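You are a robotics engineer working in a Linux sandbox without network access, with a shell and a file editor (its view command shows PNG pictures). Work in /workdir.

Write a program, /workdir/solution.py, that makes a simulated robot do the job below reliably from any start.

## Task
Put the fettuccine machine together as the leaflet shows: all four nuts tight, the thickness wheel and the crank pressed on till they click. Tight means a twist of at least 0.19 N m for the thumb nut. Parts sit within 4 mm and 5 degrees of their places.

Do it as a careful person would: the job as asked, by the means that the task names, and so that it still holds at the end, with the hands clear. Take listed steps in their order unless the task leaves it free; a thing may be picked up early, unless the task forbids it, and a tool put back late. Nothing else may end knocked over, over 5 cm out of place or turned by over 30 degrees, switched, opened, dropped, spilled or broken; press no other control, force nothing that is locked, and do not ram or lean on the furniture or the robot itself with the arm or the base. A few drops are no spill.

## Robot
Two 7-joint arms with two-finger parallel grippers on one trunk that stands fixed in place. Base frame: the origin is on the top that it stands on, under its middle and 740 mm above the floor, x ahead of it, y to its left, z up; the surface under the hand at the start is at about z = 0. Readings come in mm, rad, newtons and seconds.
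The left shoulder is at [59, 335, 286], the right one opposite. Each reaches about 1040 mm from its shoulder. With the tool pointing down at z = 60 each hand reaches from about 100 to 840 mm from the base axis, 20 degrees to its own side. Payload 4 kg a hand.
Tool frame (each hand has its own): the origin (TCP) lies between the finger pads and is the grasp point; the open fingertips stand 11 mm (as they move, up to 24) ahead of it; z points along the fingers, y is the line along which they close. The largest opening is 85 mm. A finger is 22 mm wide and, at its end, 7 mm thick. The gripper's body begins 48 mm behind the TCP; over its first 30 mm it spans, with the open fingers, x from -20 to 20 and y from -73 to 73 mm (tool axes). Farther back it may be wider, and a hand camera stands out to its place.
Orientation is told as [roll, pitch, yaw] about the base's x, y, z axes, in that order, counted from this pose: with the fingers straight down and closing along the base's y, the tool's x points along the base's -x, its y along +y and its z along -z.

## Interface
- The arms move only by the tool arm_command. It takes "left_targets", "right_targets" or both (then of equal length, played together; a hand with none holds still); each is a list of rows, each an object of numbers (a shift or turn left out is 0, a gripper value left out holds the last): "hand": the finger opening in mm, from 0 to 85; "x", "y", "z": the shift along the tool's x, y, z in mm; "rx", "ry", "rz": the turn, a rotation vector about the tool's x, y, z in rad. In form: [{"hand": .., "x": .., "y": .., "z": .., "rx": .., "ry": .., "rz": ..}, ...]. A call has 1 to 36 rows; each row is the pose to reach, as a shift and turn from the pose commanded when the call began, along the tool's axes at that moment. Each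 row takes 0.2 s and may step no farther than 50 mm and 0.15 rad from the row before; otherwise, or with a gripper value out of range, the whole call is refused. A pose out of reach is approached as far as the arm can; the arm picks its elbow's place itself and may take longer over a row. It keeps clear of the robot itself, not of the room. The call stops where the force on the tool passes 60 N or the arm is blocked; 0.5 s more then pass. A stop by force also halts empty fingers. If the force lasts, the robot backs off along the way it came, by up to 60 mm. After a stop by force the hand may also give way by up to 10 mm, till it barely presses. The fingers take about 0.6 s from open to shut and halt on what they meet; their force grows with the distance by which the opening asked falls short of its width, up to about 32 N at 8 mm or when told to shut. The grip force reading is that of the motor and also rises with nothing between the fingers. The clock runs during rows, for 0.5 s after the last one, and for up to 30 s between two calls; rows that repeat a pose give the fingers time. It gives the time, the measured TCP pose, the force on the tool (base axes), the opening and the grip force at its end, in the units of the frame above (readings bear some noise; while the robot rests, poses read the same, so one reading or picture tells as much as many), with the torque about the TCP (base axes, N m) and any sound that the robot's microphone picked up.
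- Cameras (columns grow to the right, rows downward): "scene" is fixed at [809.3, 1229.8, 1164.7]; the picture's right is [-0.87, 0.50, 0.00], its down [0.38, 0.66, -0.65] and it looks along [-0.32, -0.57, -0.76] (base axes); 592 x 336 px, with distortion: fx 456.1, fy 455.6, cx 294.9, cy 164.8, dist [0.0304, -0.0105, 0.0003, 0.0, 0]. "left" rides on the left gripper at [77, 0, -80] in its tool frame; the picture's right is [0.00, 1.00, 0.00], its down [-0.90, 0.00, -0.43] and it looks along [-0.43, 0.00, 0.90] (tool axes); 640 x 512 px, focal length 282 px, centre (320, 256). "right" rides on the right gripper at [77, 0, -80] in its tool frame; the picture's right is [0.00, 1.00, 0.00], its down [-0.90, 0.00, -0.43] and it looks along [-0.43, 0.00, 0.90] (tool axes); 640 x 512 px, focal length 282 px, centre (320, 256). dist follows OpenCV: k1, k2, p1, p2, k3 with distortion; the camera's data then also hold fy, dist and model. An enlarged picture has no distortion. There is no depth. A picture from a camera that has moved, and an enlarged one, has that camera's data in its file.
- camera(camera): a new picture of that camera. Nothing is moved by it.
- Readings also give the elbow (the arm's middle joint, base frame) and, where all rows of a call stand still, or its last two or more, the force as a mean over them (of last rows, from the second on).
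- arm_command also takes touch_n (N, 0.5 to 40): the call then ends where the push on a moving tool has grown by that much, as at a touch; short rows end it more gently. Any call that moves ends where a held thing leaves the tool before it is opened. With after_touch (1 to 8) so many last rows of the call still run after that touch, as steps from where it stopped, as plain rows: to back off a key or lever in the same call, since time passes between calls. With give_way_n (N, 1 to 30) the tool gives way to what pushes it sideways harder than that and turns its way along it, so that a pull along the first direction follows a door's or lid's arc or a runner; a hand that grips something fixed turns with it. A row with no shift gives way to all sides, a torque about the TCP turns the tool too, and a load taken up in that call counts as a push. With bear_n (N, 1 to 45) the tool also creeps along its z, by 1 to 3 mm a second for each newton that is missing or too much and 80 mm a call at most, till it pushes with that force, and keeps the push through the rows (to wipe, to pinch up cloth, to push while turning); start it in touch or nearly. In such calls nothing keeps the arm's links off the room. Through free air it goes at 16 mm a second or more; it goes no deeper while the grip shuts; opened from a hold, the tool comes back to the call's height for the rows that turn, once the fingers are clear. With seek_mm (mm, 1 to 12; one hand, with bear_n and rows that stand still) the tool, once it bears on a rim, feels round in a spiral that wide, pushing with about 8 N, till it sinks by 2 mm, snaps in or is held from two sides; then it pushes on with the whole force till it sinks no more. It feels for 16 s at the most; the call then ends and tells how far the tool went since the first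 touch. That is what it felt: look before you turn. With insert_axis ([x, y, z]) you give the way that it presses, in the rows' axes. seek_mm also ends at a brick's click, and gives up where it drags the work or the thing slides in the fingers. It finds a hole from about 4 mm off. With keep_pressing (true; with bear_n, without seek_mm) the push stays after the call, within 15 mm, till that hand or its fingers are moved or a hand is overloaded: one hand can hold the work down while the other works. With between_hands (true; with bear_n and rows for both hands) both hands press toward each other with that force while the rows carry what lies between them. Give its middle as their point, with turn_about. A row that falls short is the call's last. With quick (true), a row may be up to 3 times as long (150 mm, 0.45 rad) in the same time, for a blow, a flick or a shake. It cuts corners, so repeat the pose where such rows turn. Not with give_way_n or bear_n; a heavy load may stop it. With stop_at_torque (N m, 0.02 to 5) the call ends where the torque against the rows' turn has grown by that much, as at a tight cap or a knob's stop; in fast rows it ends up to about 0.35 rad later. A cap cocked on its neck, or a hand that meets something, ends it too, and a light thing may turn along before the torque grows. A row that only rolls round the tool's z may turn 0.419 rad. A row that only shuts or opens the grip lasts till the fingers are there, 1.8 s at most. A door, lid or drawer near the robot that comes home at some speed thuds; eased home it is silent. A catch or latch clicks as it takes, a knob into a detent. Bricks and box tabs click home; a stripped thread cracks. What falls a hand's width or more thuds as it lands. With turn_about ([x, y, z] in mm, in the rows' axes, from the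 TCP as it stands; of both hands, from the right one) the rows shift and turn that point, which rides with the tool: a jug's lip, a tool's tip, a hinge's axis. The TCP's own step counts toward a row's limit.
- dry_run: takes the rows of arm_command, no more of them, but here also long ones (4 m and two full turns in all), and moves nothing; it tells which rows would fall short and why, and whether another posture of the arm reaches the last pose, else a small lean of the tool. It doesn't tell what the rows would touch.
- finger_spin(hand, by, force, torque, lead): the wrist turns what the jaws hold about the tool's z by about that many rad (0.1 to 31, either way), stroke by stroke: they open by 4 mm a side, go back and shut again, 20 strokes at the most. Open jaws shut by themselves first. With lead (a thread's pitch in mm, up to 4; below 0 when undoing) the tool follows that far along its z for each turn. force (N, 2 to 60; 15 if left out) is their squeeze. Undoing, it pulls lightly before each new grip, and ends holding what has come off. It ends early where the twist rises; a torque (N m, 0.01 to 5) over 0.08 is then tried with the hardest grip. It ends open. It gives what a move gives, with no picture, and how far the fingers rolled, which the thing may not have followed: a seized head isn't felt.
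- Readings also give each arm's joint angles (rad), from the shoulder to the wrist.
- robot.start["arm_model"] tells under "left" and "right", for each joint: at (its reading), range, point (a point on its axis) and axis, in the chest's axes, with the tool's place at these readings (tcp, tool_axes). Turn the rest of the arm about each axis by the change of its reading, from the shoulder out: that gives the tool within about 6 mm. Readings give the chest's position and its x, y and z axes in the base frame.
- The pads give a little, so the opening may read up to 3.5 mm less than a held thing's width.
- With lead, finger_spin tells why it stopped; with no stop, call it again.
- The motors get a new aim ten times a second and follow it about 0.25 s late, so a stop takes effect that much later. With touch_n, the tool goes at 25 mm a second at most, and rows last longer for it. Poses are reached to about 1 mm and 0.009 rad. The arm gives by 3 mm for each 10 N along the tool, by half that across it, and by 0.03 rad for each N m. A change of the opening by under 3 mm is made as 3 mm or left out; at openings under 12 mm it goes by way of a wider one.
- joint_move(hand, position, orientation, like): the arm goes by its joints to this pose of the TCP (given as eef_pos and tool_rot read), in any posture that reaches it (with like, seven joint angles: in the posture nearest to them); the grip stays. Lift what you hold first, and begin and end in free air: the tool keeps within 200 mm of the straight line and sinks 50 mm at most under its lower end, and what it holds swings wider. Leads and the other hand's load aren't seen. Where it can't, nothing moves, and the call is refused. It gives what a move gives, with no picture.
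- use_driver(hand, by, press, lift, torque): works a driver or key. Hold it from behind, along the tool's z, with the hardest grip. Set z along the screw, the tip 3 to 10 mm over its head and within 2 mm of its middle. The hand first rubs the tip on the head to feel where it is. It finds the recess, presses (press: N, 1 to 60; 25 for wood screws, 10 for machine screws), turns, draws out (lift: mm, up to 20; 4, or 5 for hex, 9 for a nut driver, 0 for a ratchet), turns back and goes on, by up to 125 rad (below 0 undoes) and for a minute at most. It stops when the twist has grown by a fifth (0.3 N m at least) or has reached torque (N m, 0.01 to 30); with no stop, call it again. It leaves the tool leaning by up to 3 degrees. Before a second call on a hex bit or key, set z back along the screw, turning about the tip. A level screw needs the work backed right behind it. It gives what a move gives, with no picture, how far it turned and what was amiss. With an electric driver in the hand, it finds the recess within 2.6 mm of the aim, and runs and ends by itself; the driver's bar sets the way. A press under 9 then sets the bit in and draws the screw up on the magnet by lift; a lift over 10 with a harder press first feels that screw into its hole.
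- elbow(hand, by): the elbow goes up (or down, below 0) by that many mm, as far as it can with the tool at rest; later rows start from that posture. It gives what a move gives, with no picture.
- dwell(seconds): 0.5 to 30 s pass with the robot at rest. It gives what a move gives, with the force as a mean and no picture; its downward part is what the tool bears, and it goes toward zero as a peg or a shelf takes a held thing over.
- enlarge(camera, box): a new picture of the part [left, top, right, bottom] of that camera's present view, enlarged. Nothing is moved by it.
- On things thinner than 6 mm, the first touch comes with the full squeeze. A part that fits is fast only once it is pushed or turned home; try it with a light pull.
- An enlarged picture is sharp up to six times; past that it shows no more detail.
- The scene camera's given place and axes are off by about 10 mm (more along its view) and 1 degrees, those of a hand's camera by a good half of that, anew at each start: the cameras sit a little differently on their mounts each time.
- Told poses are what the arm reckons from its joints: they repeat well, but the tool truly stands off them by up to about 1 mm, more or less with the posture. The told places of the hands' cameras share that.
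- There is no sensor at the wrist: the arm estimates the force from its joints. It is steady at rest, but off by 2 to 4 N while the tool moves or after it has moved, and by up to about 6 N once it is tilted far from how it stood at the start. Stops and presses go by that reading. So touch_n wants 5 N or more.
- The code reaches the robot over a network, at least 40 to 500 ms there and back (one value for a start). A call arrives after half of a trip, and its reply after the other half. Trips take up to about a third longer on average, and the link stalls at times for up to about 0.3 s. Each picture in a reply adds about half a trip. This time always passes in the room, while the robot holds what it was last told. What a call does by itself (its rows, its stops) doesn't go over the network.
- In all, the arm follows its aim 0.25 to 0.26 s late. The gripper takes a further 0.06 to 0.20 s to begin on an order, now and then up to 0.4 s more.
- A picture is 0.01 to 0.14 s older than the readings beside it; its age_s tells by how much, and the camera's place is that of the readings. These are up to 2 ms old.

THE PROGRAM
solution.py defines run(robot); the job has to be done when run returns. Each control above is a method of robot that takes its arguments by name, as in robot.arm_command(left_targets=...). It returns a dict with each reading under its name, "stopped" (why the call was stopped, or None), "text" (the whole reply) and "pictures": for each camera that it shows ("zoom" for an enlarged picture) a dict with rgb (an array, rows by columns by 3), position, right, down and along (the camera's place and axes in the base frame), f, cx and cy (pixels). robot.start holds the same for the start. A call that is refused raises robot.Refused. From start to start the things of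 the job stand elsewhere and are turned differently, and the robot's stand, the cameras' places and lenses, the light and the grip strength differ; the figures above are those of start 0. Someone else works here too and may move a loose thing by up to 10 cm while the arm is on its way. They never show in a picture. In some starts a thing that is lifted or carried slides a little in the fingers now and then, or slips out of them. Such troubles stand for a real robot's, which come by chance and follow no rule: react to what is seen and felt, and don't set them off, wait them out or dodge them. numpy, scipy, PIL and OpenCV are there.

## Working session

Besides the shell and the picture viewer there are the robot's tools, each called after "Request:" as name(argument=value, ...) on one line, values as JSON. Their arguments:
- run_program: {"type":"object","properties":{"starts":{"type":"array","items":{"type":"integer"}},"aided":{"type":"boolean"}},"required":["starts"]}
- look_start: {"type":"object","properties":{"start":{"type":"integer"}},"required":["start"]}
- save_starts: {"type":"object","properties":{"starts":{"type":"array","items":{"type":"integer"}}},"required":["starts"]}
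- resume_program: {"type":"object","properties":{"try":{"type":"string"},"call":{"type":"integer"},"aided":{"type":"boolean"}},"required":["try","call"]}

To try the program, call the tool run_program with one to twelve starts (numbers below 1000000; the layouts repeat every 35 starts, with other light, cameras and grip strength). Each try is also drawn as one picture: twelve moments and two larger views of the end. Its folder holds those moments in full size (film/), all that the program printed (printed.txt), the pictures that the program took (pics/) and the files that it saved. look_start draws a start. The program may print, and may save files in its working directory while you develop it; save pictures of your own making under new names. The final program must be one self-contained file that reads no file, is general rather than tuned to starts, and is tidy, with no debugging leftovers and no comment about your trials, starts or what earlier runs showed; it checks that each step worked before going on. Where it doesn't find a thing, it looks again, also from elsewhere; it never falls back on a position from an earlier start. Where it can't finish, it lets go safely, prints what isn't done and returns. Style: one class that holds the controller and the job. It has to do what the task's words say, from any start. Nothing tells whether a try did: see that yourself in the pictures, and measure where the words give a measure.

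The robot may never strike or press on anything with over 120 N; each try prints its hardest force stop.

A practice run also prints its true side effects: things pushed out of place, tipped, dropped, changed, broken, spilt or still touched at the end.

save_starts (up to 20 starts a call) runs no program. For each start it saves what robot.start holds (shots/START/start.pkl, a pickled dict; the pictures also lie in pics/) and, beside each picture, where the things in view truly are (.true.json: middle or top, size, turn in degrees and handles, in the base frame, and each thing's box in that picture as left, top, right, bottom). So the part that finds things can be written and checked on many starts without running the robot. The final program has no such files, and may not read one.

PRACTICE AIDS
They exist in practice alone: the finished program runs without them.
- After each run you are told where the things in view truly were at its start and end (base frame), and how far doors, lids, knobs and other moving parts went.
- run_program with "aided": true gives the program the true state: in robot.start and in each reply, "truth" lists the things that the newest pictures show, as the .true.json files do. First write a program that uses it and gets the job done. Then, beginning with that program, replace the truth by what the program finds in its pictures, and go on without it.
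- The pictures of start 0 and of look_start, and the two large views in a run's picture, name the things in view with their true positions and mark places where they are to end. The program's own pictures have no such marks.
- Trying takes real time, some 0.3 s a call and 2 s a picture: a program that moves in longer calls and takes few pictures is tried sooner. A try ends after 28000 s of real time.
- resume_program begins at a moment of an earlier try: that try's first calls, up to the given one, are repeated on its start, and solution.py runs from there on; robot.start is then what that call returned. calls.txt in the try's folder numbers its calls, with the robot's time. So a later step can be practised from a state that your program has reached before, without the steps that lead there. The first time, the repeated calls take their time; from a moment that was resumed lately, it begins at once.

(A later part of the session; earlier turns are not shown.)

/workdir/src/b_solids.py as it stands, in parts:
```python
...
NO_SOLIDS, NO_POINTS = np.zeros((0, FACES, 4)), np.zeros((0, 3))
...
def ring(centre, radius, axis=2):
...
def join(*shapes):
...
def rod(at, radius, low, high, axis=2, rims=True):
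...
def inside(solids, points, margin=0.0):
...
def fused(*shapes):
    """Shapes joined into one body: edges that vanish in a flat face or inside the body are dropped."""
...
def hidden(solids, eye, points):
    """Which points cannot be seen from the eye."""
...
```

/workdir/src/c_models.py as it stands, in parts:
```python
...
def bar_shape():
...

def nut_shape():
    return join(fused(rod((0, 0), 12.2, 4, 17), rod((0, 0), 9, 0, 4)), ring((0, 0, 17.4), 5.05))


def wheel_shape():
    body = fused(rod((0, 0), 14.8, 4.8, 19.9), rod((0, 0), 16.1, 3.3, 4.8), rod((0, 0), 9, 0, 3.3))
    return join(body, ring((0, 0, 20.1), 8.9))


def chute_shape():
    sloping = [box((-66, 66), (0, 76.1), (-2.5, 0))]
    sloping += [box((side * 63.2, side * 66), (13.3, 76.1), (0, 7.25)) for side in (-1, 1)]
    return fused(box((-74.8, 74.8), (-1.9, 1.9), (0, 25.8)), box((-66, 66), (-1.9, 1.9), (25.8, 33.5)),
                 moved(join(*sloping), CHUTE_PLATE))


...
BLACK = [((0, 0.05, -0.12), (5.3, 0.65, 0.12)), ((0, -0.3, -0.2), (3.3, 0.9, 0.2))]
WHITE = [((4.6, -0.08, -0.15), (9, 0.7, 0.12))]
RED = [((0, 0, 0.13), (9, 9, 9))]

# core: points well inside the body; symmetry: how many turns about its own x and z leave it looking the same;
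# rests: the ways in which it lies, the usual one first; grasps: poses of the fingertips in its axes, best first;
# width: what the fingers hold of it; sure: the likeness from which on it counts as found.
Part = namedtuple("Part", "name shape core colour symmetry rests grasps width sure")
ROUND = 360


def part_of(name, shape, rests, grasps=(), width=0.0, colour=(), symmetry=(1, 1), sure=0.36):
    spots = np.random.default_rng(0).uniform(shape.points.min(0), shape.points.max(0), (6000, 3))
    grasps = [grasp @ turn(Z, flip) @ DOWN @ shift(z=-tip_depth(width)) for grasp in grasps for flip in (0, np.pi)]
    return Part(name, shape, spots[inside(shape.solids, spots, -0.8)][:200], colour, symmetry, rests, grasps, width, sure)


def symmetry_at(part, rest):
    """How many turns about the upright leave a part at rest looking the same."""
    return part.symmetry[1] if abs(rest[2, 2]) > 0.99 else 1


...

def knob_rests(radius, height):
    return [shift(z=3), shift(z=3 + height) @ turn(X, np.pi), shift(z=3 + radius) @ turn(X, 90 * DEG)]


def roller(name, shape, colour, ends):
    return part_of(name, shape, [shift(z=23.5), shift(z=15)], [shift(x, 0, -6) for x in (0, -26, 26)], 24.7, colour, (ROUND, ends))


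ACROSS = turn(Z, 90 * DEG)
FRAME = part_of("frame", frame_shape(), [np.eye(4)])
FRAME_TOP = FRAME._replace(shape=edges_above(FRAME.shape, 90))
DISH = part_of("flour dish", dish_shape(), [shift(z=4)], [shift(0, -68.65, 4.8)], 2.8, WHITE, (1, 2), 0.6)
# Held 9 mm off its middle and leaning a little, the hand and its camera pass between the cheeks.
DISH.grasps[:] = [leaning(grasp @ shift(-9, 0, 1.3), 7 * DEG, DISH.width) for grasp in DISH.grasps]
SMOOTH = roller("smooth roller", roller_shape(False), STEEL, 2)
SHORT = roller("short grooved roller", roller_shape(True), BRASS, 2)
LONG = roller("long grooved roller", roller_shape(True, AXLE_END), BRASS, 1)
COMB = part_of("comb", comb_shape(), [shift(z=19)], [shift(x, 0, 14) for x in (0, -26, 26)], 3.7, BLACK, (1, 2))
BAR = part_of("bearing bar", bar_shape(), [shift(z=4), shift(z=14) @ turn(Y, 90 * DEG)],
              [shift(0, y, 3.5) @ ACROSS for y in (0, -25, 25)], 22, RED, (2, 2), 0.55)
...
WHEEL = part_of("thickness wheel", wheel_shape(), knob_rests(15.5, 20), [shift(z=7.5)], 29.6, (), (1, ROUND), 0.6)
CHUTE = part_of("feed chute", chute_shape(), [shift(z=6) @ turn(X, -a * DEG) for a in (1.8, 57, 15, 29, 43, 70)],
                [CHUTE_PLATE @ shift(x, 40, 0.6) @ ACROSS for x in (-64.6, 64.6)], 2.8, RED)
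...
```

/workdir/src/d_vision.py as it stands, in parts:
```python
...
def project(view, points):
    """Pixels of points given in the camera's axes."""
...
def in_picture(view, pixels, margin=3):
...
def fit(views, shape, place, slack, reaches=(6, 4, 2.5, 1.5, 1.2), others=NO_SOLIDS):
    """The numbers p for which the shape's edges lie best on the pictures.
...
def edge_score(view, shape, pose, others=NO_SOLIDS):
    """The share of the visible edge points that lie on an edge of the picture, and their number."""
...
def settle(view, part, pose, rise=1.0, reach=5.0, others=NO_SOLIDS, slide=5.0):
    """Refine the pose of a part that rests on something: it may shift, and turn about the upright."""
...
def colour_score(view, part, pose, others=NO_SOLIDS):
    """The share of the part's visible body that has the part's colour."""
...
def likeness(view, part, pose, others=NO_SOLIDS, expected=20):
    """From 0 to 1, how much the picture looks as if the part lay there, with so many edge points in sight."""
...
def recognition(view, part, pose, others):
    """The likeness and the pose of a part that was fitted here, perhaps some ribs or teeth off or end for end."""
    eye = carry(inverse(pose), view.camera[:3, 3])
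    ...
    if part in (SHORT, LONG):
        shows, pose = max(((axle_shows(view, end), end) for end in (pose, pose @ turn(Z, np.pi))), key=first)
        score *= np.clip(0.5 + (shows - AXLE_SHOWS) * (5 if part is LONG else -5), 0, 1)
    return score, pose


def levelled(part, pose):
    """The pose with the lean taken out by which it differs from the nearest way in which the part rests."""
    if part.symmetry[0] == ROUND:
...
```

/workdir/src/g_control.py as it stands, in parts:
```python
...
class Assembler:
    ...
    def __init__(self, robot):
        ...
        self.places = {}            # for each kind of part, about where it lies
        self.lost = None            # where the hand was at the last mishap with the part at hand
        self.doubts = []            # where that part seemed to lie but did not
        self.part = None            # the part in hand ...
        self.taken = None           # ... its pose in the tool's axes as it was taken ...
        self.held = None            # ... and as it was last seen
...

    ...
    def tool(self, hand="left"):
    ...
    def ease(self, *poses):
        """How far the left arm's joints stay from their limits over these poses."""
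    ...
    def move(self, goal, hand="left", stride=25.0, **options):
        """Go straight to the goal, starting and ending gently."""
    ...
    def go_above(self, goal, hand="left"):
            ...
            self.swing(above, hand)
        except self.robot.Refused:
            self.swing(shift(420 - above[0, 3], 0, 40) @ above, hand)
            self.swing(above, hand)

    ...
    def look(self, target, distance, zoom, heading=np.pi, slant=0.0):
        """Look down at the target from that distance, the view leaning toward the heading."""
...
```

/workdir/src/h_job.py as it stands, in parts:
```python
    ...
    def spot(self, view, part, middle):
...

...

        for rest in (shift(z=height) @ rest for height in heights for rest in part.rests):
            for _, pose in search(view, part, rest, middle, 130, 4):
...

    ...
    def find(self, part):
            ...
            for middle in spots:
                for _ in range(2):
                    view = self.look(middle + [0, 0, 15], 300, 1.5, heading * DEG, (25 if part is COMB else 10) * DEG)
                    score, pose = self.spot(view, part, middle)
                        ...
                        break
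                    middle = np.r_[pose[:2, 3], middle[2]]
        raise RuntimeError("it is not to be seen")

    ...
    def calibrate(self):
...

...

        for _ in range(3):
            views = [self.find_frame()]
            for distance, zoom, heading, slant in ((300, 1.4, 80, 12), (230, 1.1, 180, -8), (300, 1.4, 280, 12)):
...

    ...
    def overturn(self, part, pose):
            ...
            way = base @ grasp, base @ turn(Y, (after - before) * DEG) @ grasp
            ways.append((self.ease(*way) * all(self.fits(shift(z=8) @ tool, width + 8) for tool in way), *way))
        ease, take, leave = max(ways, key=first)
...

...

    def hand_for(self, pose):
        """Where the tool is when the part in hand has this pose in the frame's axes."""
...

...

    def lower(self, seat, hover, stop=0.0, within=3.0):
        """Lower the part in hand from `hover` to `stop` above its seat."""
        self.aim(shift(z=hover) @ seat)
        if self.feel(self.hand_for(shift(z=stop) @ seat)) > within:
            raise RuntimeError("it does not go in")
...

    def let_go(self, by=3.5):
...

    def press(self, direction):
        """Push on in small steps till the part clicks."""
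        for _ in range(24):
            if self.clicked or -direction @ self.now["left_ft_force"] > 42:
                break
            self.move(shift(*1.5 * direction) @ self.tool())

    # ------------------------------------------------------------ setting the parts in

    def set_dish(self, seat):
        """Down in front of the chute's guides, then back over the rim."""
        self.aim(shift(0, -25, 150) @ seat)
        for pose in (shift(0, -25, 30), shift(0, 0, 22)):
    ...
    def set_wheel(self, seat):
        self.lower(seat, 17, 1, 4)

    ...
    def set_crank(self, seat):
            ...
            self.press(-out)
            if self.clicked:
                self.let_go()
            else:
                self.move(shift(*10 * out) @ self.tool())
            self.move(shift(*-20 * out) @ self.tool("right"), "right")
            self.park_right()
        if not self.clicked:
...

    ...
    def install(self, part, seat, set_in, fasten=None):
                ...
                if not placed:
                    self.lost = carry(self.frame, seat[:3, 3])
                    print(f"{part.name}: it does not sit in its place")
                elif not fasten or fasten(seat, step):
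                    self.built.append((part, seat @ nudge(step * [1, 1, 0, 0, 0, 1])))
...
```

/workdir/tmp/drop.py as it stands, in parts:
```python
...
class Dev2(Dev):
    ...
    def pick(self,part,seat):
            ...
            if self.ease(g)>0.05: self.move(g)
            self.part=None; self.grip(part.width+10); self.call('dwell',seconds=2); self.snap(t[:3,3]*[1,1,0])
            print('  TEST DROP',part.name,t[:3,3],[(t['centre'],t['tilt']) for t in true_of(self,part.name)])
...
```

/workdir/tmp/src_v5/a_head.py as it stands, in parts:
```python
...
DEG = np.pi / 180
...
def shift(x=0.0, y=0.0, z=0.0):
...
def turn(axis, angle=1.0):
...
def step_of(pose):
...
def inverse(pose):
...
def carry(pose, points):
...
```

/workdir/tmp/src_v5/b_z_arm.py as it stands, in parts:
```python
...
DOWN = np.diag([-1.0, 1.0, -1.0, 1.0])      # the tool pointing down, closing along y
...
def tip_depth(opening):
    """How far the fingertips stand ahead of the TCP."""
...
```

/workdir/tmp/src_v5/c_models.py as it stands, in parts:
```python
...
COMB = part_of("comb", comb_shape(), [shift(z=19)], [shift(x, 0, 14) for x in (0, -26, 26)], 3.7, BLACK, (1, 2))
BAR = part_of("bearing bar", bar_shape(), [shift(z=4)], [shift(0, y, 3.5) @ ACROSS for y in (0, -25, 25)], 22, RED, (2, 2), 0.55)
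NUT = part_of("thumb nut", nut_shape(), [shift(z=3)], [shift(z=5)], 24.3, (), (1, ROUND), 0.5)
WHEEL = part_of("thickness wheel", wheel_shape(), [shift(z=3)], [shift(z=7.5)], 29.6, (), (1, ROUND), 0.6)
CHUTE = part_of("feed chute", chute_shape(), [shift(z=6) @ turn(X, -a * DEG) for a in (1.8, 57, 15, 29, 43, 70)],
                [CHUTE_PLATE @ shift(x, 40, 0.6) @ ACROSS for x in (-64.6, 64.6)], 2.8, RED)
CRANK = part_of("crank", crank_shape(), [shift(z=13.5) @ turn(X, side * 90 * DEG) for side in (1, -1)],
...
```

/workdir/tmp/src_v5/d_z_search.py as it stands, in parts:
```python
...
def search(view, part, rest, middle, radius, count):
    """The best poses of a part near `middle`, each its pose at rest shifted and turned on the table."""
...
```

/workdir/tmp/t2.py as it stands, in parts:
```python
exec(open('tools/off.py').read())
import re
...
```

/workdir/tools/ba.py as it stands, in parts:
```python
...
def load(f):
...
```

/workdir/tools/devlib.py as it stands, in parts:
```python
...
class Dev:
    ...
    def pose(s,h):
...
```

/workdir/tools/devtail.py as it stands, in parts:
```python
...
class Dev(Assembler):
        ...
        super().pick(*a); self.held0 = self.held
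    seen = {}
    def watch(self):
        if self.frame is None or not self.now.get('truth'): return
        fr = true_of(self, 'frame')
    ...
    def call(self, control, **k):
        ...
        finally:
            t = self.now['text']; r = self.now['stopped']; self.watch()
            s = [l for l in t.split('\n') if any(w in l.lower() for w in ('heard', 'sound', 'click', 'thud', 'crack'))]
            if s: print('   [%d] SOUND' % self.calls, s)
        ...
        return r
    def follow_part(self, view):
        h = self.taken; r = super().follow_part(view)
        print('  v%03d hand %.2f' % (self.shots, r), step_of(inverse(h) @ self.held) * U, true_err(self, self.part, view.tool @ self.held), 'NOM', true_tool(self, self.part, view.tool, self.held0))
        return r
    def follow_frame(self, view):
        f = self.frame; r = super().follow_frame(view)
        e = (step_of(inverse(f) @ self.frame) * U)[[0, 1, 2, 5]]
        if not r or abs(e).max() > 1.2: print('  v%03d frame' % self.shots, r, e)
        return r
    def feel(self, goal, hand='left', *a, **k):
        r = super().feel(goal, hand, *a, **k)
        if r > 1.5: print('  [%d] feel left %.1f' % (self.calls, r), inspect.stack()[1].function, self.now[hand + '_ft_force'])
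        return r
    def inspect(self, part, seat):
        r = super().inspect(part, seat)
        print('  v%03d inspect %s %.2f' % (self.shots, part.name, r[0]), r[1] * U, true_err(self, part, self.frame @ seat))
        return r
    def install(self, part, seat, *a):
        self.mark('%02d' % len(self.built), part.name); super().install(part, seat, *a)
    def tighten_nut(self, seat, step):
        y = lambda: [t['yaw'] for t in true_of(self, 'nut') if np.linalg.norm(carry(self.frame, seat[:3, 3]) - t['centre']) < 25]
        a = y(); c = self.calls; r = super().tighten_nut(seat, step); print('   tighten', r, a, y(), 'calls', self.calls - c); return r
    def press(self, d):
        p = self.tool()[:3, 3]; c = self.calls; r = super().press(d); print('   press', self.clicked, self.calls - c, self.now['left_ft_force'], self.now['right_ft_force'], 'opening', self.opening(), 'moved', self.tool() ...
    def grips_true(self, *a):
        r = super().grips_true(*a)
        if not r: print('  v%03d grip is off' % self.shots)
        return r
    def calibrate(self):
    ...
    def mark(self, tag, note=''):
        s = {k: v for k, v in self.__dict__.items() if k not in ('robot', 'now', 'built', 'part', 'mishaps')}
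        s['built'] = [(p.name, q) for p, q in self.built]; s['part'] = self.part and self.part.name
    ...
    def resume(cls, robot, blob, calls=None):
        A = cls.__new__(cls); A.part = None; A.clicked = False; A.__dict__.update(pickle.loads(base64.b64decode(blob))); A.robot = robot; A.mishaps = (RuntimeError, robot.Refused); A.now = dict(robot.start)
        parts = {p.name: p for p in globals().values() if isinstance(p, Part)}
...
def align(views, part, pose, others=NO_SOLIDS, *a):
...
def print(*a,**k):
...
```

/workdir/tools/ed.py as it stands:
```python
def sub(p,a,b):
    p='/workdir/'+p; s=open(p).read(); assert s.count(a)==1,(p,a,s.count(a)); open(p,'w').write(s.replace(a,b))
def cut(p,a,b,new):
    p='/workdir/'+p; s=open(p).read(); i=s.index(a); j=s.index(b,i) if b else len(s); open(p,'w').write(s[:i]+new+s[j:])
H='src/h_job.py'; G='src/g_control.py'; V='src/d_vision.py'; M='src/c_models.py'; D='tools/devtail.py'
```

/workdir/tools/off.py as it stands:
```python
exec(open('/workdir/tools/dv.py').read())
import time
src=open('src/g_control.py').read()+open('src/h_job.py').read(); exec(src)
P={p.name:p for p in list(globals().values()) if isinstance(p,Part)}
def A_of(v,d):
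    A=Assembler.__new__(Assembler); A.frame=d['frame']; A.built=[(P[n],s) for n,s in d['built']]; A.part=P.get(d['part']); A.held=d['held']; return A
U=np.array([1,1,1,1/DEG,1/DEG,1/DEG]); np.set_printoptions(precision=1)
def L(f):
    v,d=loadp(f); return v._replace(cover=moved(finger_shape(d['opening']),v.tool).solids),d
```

View /workdir/tmp/m.png

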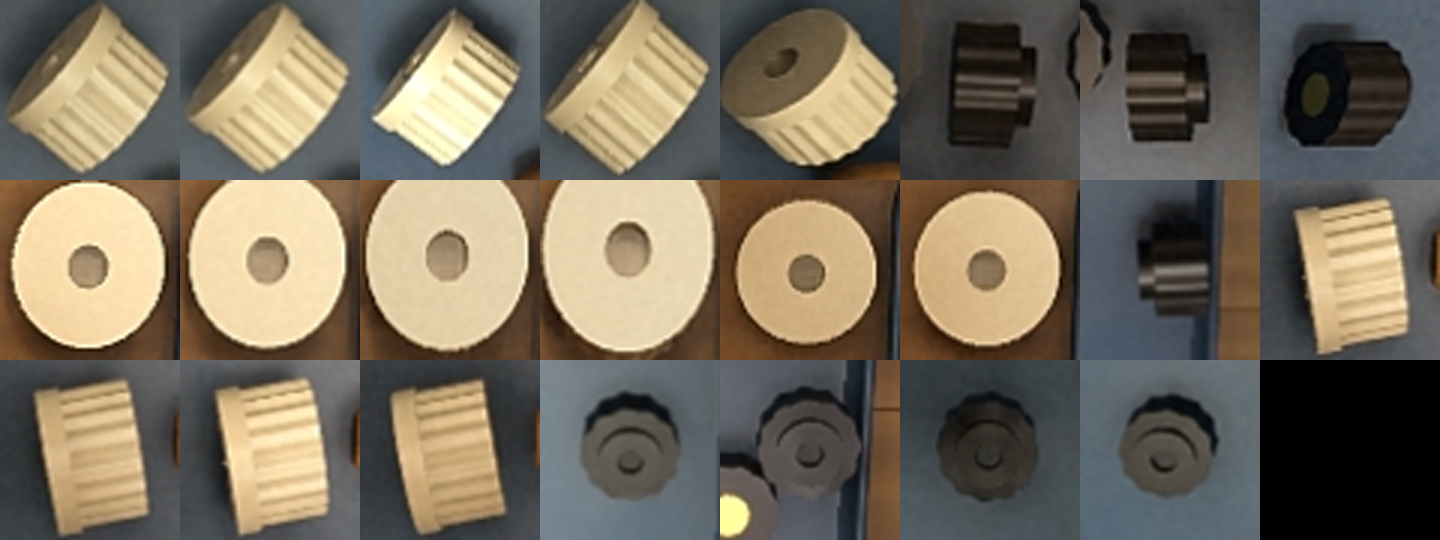

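```bash
cd /workdir && cat > tmp/e.py <<'E'
exec(open('/workdir/tools/ed.py').read())
cut(M,'def nut_shape','def chute_shape','''def nut_shape():
    return join(fused(rod((0, 0), 12.2, 4, 17), rod((0, 0), 7.8, 0, 4)), ring((0, 0, 17.4), 5.05), ring((0, 0, 0), 3.3))


def wheel_shape():
    return join(fused(rod((0, 0), 14.8, 4.8, 19.9), rod((0, 0), 16.1, 0, 4.8)), ring((0, 0, 20.1), 8.9), ring((0, 0, 0), 3.8))


''')
cut(M,'# core: points well','def symmetry_at','''# core: points well inside the body; symmetry: how many turns about its own x and z leave it looking the same;
# rests: the ways in which it lies, the usual one first; falls: further ways in which it lies after a fall;
# grasps: poses of the fingertips in its axes, best first; width: what the fingers hold of it;
# sure: the likeness from which on it counts as found.
Part = namedtuple("Part", "name shape core colour symmetry rests falls grasps width sure")
ROUND = 360


def part_of(name, shape, rests, grasps=(), width=0.0, colour=(), symmetry=(1, 1), sure=0.36, falls=()):
    spots = np.random.default_rng(0).uniform(shape.points.min(0), shape.points.max(0), (6000, 3))
    core = spots[inside(shape.solids, spots, -0.8)][:200]
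    grasps = [grasp @ turn(Z, flip) @ DOWN @ shift(z=-tip_depth(width)) for grasp in grasps for flip in (0, np.pi)]
    return Part(name, shape, core, colour, symmetry, rests, list(falls), grasps, width, sure)


''')
cut(M,'def knob_rests','ACROSS =','''def roller(name, shape, colour, ends):
    return part_of(name, shape, [shift(z=23.5)], [shift(x, 0, -6) for x in (0, -26, 26)], 24.7, colour, (ROUND, ends),
                   falls=[shift(z=15), shift(z=28) @ turn(Y, 11 * DEG)])


def knob(name, shape, grip_height, width, colour, sure):
    falls = [shift(z=3 + shape.points[:, 2].max()) @ turn(X, np.pi), shift(z=3 + width / 2) @ turn(X, 90 * DEG)]
    return part_of(name, shape, [shift(z=3)], [shift(z=grip_height)], width, colour, (1, ROUND), sure, falls)


''')
cut(M,'BAR = part_of','CHUTE = part_of','''BAR = part_of("bearing bar", bar_shape(), [shift(z=4)], [shift(0, y, 3.5) @ ACROSS for y in (0, -25, 25)],
              22, RED, (2, 2), 0.55, [shift(z=14) @ turn(Y, 90 * DEG)])
NUT = knob("thumb nut", nut_shape(), 5, 24.3, BLACK + CAP, 0.5)
WHEEL = knob("thickness wheel", wheel_shape(), 7.5, 29.6, WHITE + RED, 0.58)
''')
sub(M,"RED = [((0, 0, 0.13), (9, 9, 9))]\n","RED = [((0, 0, 0.13), (9, 9, 9))]\nCAP = [((0, 0.25, -1), (9, 9, -0.08))] + RED        # the yellow or red disc on top of a knob\n")
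sub(V,'''        score *= np.clip(0.5 + (shows''','''        score *= np.clip(0.5 + (shows''')
sub(V,'''(5 if part is LONG else -5), 0, 1)
''','''(5 if part is LONG else -5), 0, 1)
    if part in (NUT, WHEEL) and abs(pose[2, 2]) > 0.6:
        upright = pose[2, 2] > 0
        face = part._replace(core=ring((0, 0, 18 * upright), 2).points, colour=CAP)
        score *= 1 - 0.4 * abs(colour_score(view, face, pose) - upright)
''')
sub(G,'''        self.lost = None  ''','''        self.fallen = []            # the kinds of part of which one has got away from the hand
        self.lost = None  ''')
sub(G,'''            self.part = None
            raise RuntimeError("it slipped''','''            self.fallen.append(self.part)
            self.part = None
            raise RuntimeError("it slipped''')
sub(H,"for rest in (shift(z=height) @ rest for height in heights for rest in part.rests):","rests = part.rests + part.falls * (part in self.fallen)\n        for rest in (shift(z=height) @ rest for height in heights for rest in rests):")
sub(H,'''                for _ in range(2):
                    view = self.look(middle + [0, 0, 15]''','''                for _ in range(3):
                    view = self.look(middle + [0, 0, 15]''')
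sub(H,'''                    middle = np.r_[pose[:2, 3], middle[2]]
''','''                    if np.linalg.norm((pose[:3, 3] - middle)[:2]) < 10:
                        break
                    middle = np.r_[pose[:2, 3], middle[2]]
            self.fallen.append(part)
''')
sub(H,'''                    self.lost = carry(self.frame, seat[:3, 3])
''','''                    self.lost = carry(self.frame, seat[:3, 3])
                    self.fallen.append(part)
''')
sub(H,'''            except self.robot.Refused:
                continue''','''            except self.mishaps:
                continue''')
sub(H,"ways.append((self.ease(*way) * all(","ways.append((self.ease(shift(z=200) @ way[0], *way) * all(")
cut(H,'    def follow_part','    def hand_for','''    def follow_part(self, view):
        """Refresh the pose of the part in the fingers: it may have slid along the pads, swung about them, or sagged."""
        part, down, drops = self.part, -view.tool[2, :3], (0, 3, 6, 9, 12)
        swings, sags, slack = np.arange(-3, 4) * 0.08, (0,), [0.5, 0.5, 1.5, 0.02, 0.025, 0.01]
        if part is DISH or part.symmetry[1] == ROUND:
            swings, slack[4] = (0,), 1e-4
        if part is CHUTE:
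            swings, sags, slack[0] = (-0.06, -0.03, 0, 0.03, 0.06), np.sign(self.taken[1, 3]) * np.arange(5) * 0.03, 2.0
        count = edge_score(view, part.shape, view.tool @ self.taken)[1]

        def slid(p):
            return shift(*p[2] * down + [p[0], p[1], 18]) @ turn(p[3:]) @ shift(z=-18) @ self.taken

        def tried(aside, drop, sag, swing):
            start = np.array([aside, 0, drop, sag, swing, 0])
            p = start + fit([view], part.shape, lambda p, _: (view.camera, view.tool @ slid(p + start)), slack, (4, 2.5, 1.5, 1.2))
            oddness = np.linalg.norm([1.5 * aside, p[2], p[4] / DEG])
            return likeness(view, part, view.tool @ slid(p), expected=count) - 0.004 * oddness, p

        starts = [*product((0,), drops, sags, swings), *product((-6, -3, 3, 6), drops, (0,), (0,))]
        score, p = max((tried(*start) for start in starts), key=first)
        if score < 0.3 and len(swings) > 1:
            starts = product((0,), drops[::2], sags[::2], np.arange(-16, 17) * 0.05)
            score, p = max((score, p), *(tried(*start) for start in starts), key=first)
        self.held = slid(p)
        return score

''')
sub(H,'''    def lower(self, seat, hover, stop=0.0, within=3.0):''','''    def lower(self, seat, hover, stop=0.0, within=3.0, touch=6.0):''')
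sub(H,"if self.feel(self.hand_for(shift(z=stop) @ seat)) > within:","if self.feel(self.hand_for(shift(z=stop) @ seat), touch=touch) > within:")
sub(H,"self.lower(seat, 17, 1, 4)","self.lower(seat, 17, 1, 4, 11)")
cut(H,'    def press(self','    # ------------------------------------------------------------ setting','''    def press(self, direction):
        """Push on in small steps till the part clicks, then ease off."""
        for _ in range(24):
            if self.clicked or -direction @ self.now["left_ft_force"] > 42:
                break
            self.move(shift(*1.5 * direction) @ self.tool())
        for _ in range(12):
            if -direction @ self.now["left_ft_force"] < 5:
                break
            self.move(shift(*-3 * direction) @ self.tool())

''')
sub(H,'''            if self.clicked:
                self.let_go()
            else:
                self.move(shift(*10 * out) @ self.tool())
''','''            if self.clicked:
                self.let_go()
                self.move(self.hand_for(shift(x=1) @ entry))
            else:
                self.move(shift(*10 * out) @ self.tool())
''')
sub(D,"p = self.tool()[:3, 3]; c = self.calls; r = super().press(d);","p = self.tool()[:3, 3]; c = self.calls; self.trace = []; r = super().press(d); print('   trace', ' '.join('%.1f/%.0f' % (d @ (q - p), -d @ f) for q, f in self.trace));")
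sub(D,"self.watch()\n","self.watch(); self.trace.append((self.tool()[:3, 3], np.array(self.now['left_ft_force']))); del self.trace[:-40]\n")
sub(D,"    seen = {}\n","    seen = {}\n    trace = []\n")
sub(D,"'part', 'mishaps')}","'part', 'mishaps', 'fallen')}")
sub(D,"A.robot = robot; A.mishaps","A.robot = robot; A.fallen = []; A.mishaps")
sub('tools/off.py',"A.held=d['held']; return A","A.held=d['held']; A.doubts=[]; A.fallen=[]; A.taken=d.get('held0'); return A")
sub('tmp/drop.py',"            self.part=None; self.grip","            self.fallen.append(part); self.part=None; self.grip")
E
python3 tmp/e.py; cat > tmp/t.py <<'E'
exec(open('tools/off.py').read())
import collections
R=collections.defaultdict(list); caps=collections.defaultdict(list)
for f in sorted(glob.glob('runs/03[12]_start*/v*_find.pkl')):
    d=pickle.load(open(f,'rb'))
    if not 8<=len(d['built'])<=10: continue
    v,d=L(f[:-9]); done=set()
    for T in d['truth']:
        for name,p in (('nut',NUT),('wheel',WHEEL)):
            if name not in T['name'] or T['centre'][2]>40: continue
            if not in_picture(v,project(v,carry(inverse(v.camera),np.array([T['centre']]))),40).all() or hidden(v.cover,v.camera[:3,3],np.array([T['centre']])).any(): continue
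            if T['tilt']==0 and ((name,f[:17]) in caps or np.linalg.norm(np.array(T['centre'])-d['target'])>100): continue
            out=[]
            for rest in p.rests+p.falls:
                out.append(max((recognition(v,p,align([v],p,settle(v,p,q,3)),NO_SOLIDS) for _,q in search(v,p,rest,T['centre'],10,2)),key=first))
            if T['tilt']==0: caps[name,f[:17]]=colour_score(v,p._replace(core=ring((0,0,18),2).points,colour=CAP),out[0][1])
            R[name,T['tilt']].append([o[0] for o in out])
np.set_printoptions(precision=2)
for k,l in sorted(R.items()):
    l=np.array(l); print(k,len(l),'min',l.min(0),'med',np.median(l,0),'max',l.max(0))
print(np.sort(list(caps.values()))[:8])
E
time python3 tmp/t.py
```

```text
('nut', 0) 21 min [0.38 0.21 0.22] med [0.67 0.27 0.38] max [0.78 0.41 0.53]
('nut', 90) 3 min [0.23 0.29 0.48] med [0.24 0.39 0.74] max [0.28 0.43 0.75]
('nut', 180) 4 min [0.34 0.57 0.24] med [0.37 0.64 0.33] max [0.44 0.7  0.37]
('wheel', 0) 21 min [0.78 0.32 0.3 ] med [0.89 0.39 0.41] max [0.92 0.42 0.45]
('wheel', 90) 9 min [0.18 0.24 0.66] med [0.23 0.29 0.76] max [0.23 0.3  0.87]
('wheel', 180) 6 min [0.22 0.73 0.21] med [0.3  0.88 0.23] max [0.33 0.94 0.32]
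[0.   0.   0.   0.07 0.68 0.74 1.   1.  ]
real	0m43.476s
user	0m42.051s
sys	0m0.379s
```

```bash
cd /workdir && cat > tmp/t2.py <<'E'
exec(open('tools/off.py').read())
import collections,sys
from multiprocessing import Pool
def one(f):
    v,d=L(f[:-8]); A=A_of(v,d); t=time.time(); s=A.follow_part(v); p=A.part
    c=lambda h:carry(v.tool@h,(p.shape.points.min(0)+p.shape.points.max(0))/2)
    ts=[t for t in d['truth'] if p.name in t['name']]
    if not ts: return None
    T=min(ts,key=lambda t:np.linalg.norm(c(A.held)-t['centre']))
    R=v.tool[:3,:3].T
    return f[5:-8],p.name,s,R@(T['centre']-c(A.held)),R@(T['centre']-c(A.taken)),step_of(A.held@inverse(A.taken))*U,time.time()-t
fs=[]
for s in (18,22,1,8,19,2): fs+=sorted(glob.glob('runs/032_start%d/v*_aim.pkl'%s))[1::2]
fs+=['runs/032_start18/v026_aim.pkl','runs/031_start13/v012_aim.pkl']
with Pool(2) as P_: out=[o for o in P_.map(one,fs) if o]
by=collections.defaultdict(list)
for o in out:
    by[o[1]].append(np.r_[o[3],o[6]])
    if abs(o[3][:2]).max()>1.6 or abs(o[4][0])>2.5: print(o[0],o[1],'%.2f'%o[2],'err',o[3],'nom',o[4])
for k,l in by.items(): print(k,len(l),np.sqrt((np.array(l)**2).mean(0)))
E
time python3 tmp/t2.py
```

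```text
032_start18/v027 smooth roller 0.57 err [-1.  -0.3 -0.1] nom [-3.9  0.2  0.1]
032_start18/v100 thumb nut 0.51 err [ 1.9  0.2 -0.8] nom [ 1.9 -0.  -1.1]
032_start18/v129 crank 0.56 err [ 2.   0.4 -0.5] nom [ 1.2  0.5 -0.1]
032_start1/v105 crank 0.48 err [-1.7  0.1  1. ] nom [-1.7  0.4  0.7]
032_start8/v098 crank 0.61 err [-2.4 -0.3 -0.5] nom [-2.5  0.2 -0.9]
032_start19/v114 crank 0.62 err [-2.  -0.3 -0. ] nom [-2.   0.  -0.7]
032_start2/v099 crank 0.53 err [-2.   0.2 -0.3] nom [-1.9  0.3 -0.1]
032_start18/v026 smooth roller 0.63 err [-0.7 -0.3  1.2] nom [-3.7 -0.3  0.9]
031_start13/v012 flour dish 0.67 err [ 0.1  0.7 -0.6] nom [3.2 0.4 1.1]
flour dish 7 [0.3 0.7 2.  0.7]
smooth roller 13 [0.7 0.5 0.6 1.5]
short grooved roller 6 [0.7 0.6 0.4 4.9]
long grooved roller 6 [0.3 0.5 0.2 5. ]
comb 6 [0.6 0.6 1.4 2. ]
bearing bar 12 [0.6 0.5 0.7 1.2]
thumb nut 11 [0.7 0.5 0.6 0.6]
thickness wheel 8 [0.3 0.5 0.3 0.6]
feed chute 7 [0.8 0.4 0.8 5.1]
crank 6 [1.9 0.3 0.5 1.5]
real	1m26.760s
user	2m46.744s
sys	0m0.723s
```

```bash
cd /workdir && wc -l src/* && ls tmp tools runs | head -150
```

```text
   79 src/a_head.py
  125 src/b_solids.py
   59 src/b_z_arm.py
  145 src/c_models.py
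  185 src/d_vision.py
   83 src/d_z_search.py
  155 src/g_control.py
  531 src/h_job.py
 1362 total
runs:
003_start6
004_start0
005_start0
006_start0
007_start0
008_start0
009_start13
009_start21
009_start32
010_start0
011_start0
012_start0
013_start1
013_start10
013_start13
013_start21
013_start30
013_start32
013_start34
013_start4
014_start1
015_start0
016_start0
017_start0
018_start0
019_start0
020_start0
021_start0
022_start0
023_start0
024_start0
024_start1
025_start1
025_start2
025_start3
025_start4
026_start0
026_start10
026_start3
026_start5
026_start6
026_start7
026_start8
026_start9
027_start8
028_start8
029_start8
030_start11
030_start4
030_start5
030_start6
030_start7
030_start9
031_start11
031_start13
031_start21
031_start22
031_start24
031_start26
031_start30
031_start32
031_start34
031_start6
031_start7
031_start9
032_start1
032_start10
032_start12
032_start14
032_start15
032_start16
032_start17
032_start18
032_start19
032_start2
032_start22
032_start8

tmp:
b.py
bh_1_0.5.pkl
body.py
drop.py
e.py
frame.pkl
full.py
g_control_v1.py
h_job_v1.py
m.png
m0.npy
m1.png
m2.png
m3.png
quick.py
src_v2
src_v3
src_v4
src_v5
stat.py
t.py
t1.py
t2.py
t3.py
t4.py

tools:
ba.py
bench_eval.py
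bench_hand.py
build.sh
devlib.py
devtail.py
dv.py
ed.py
fit_frame.py
fit_parts.py
last.sh
log.sh
montage.py
off.py
slides.py
t1.py
t_focal.py
t_parts.py
t_search.py
```

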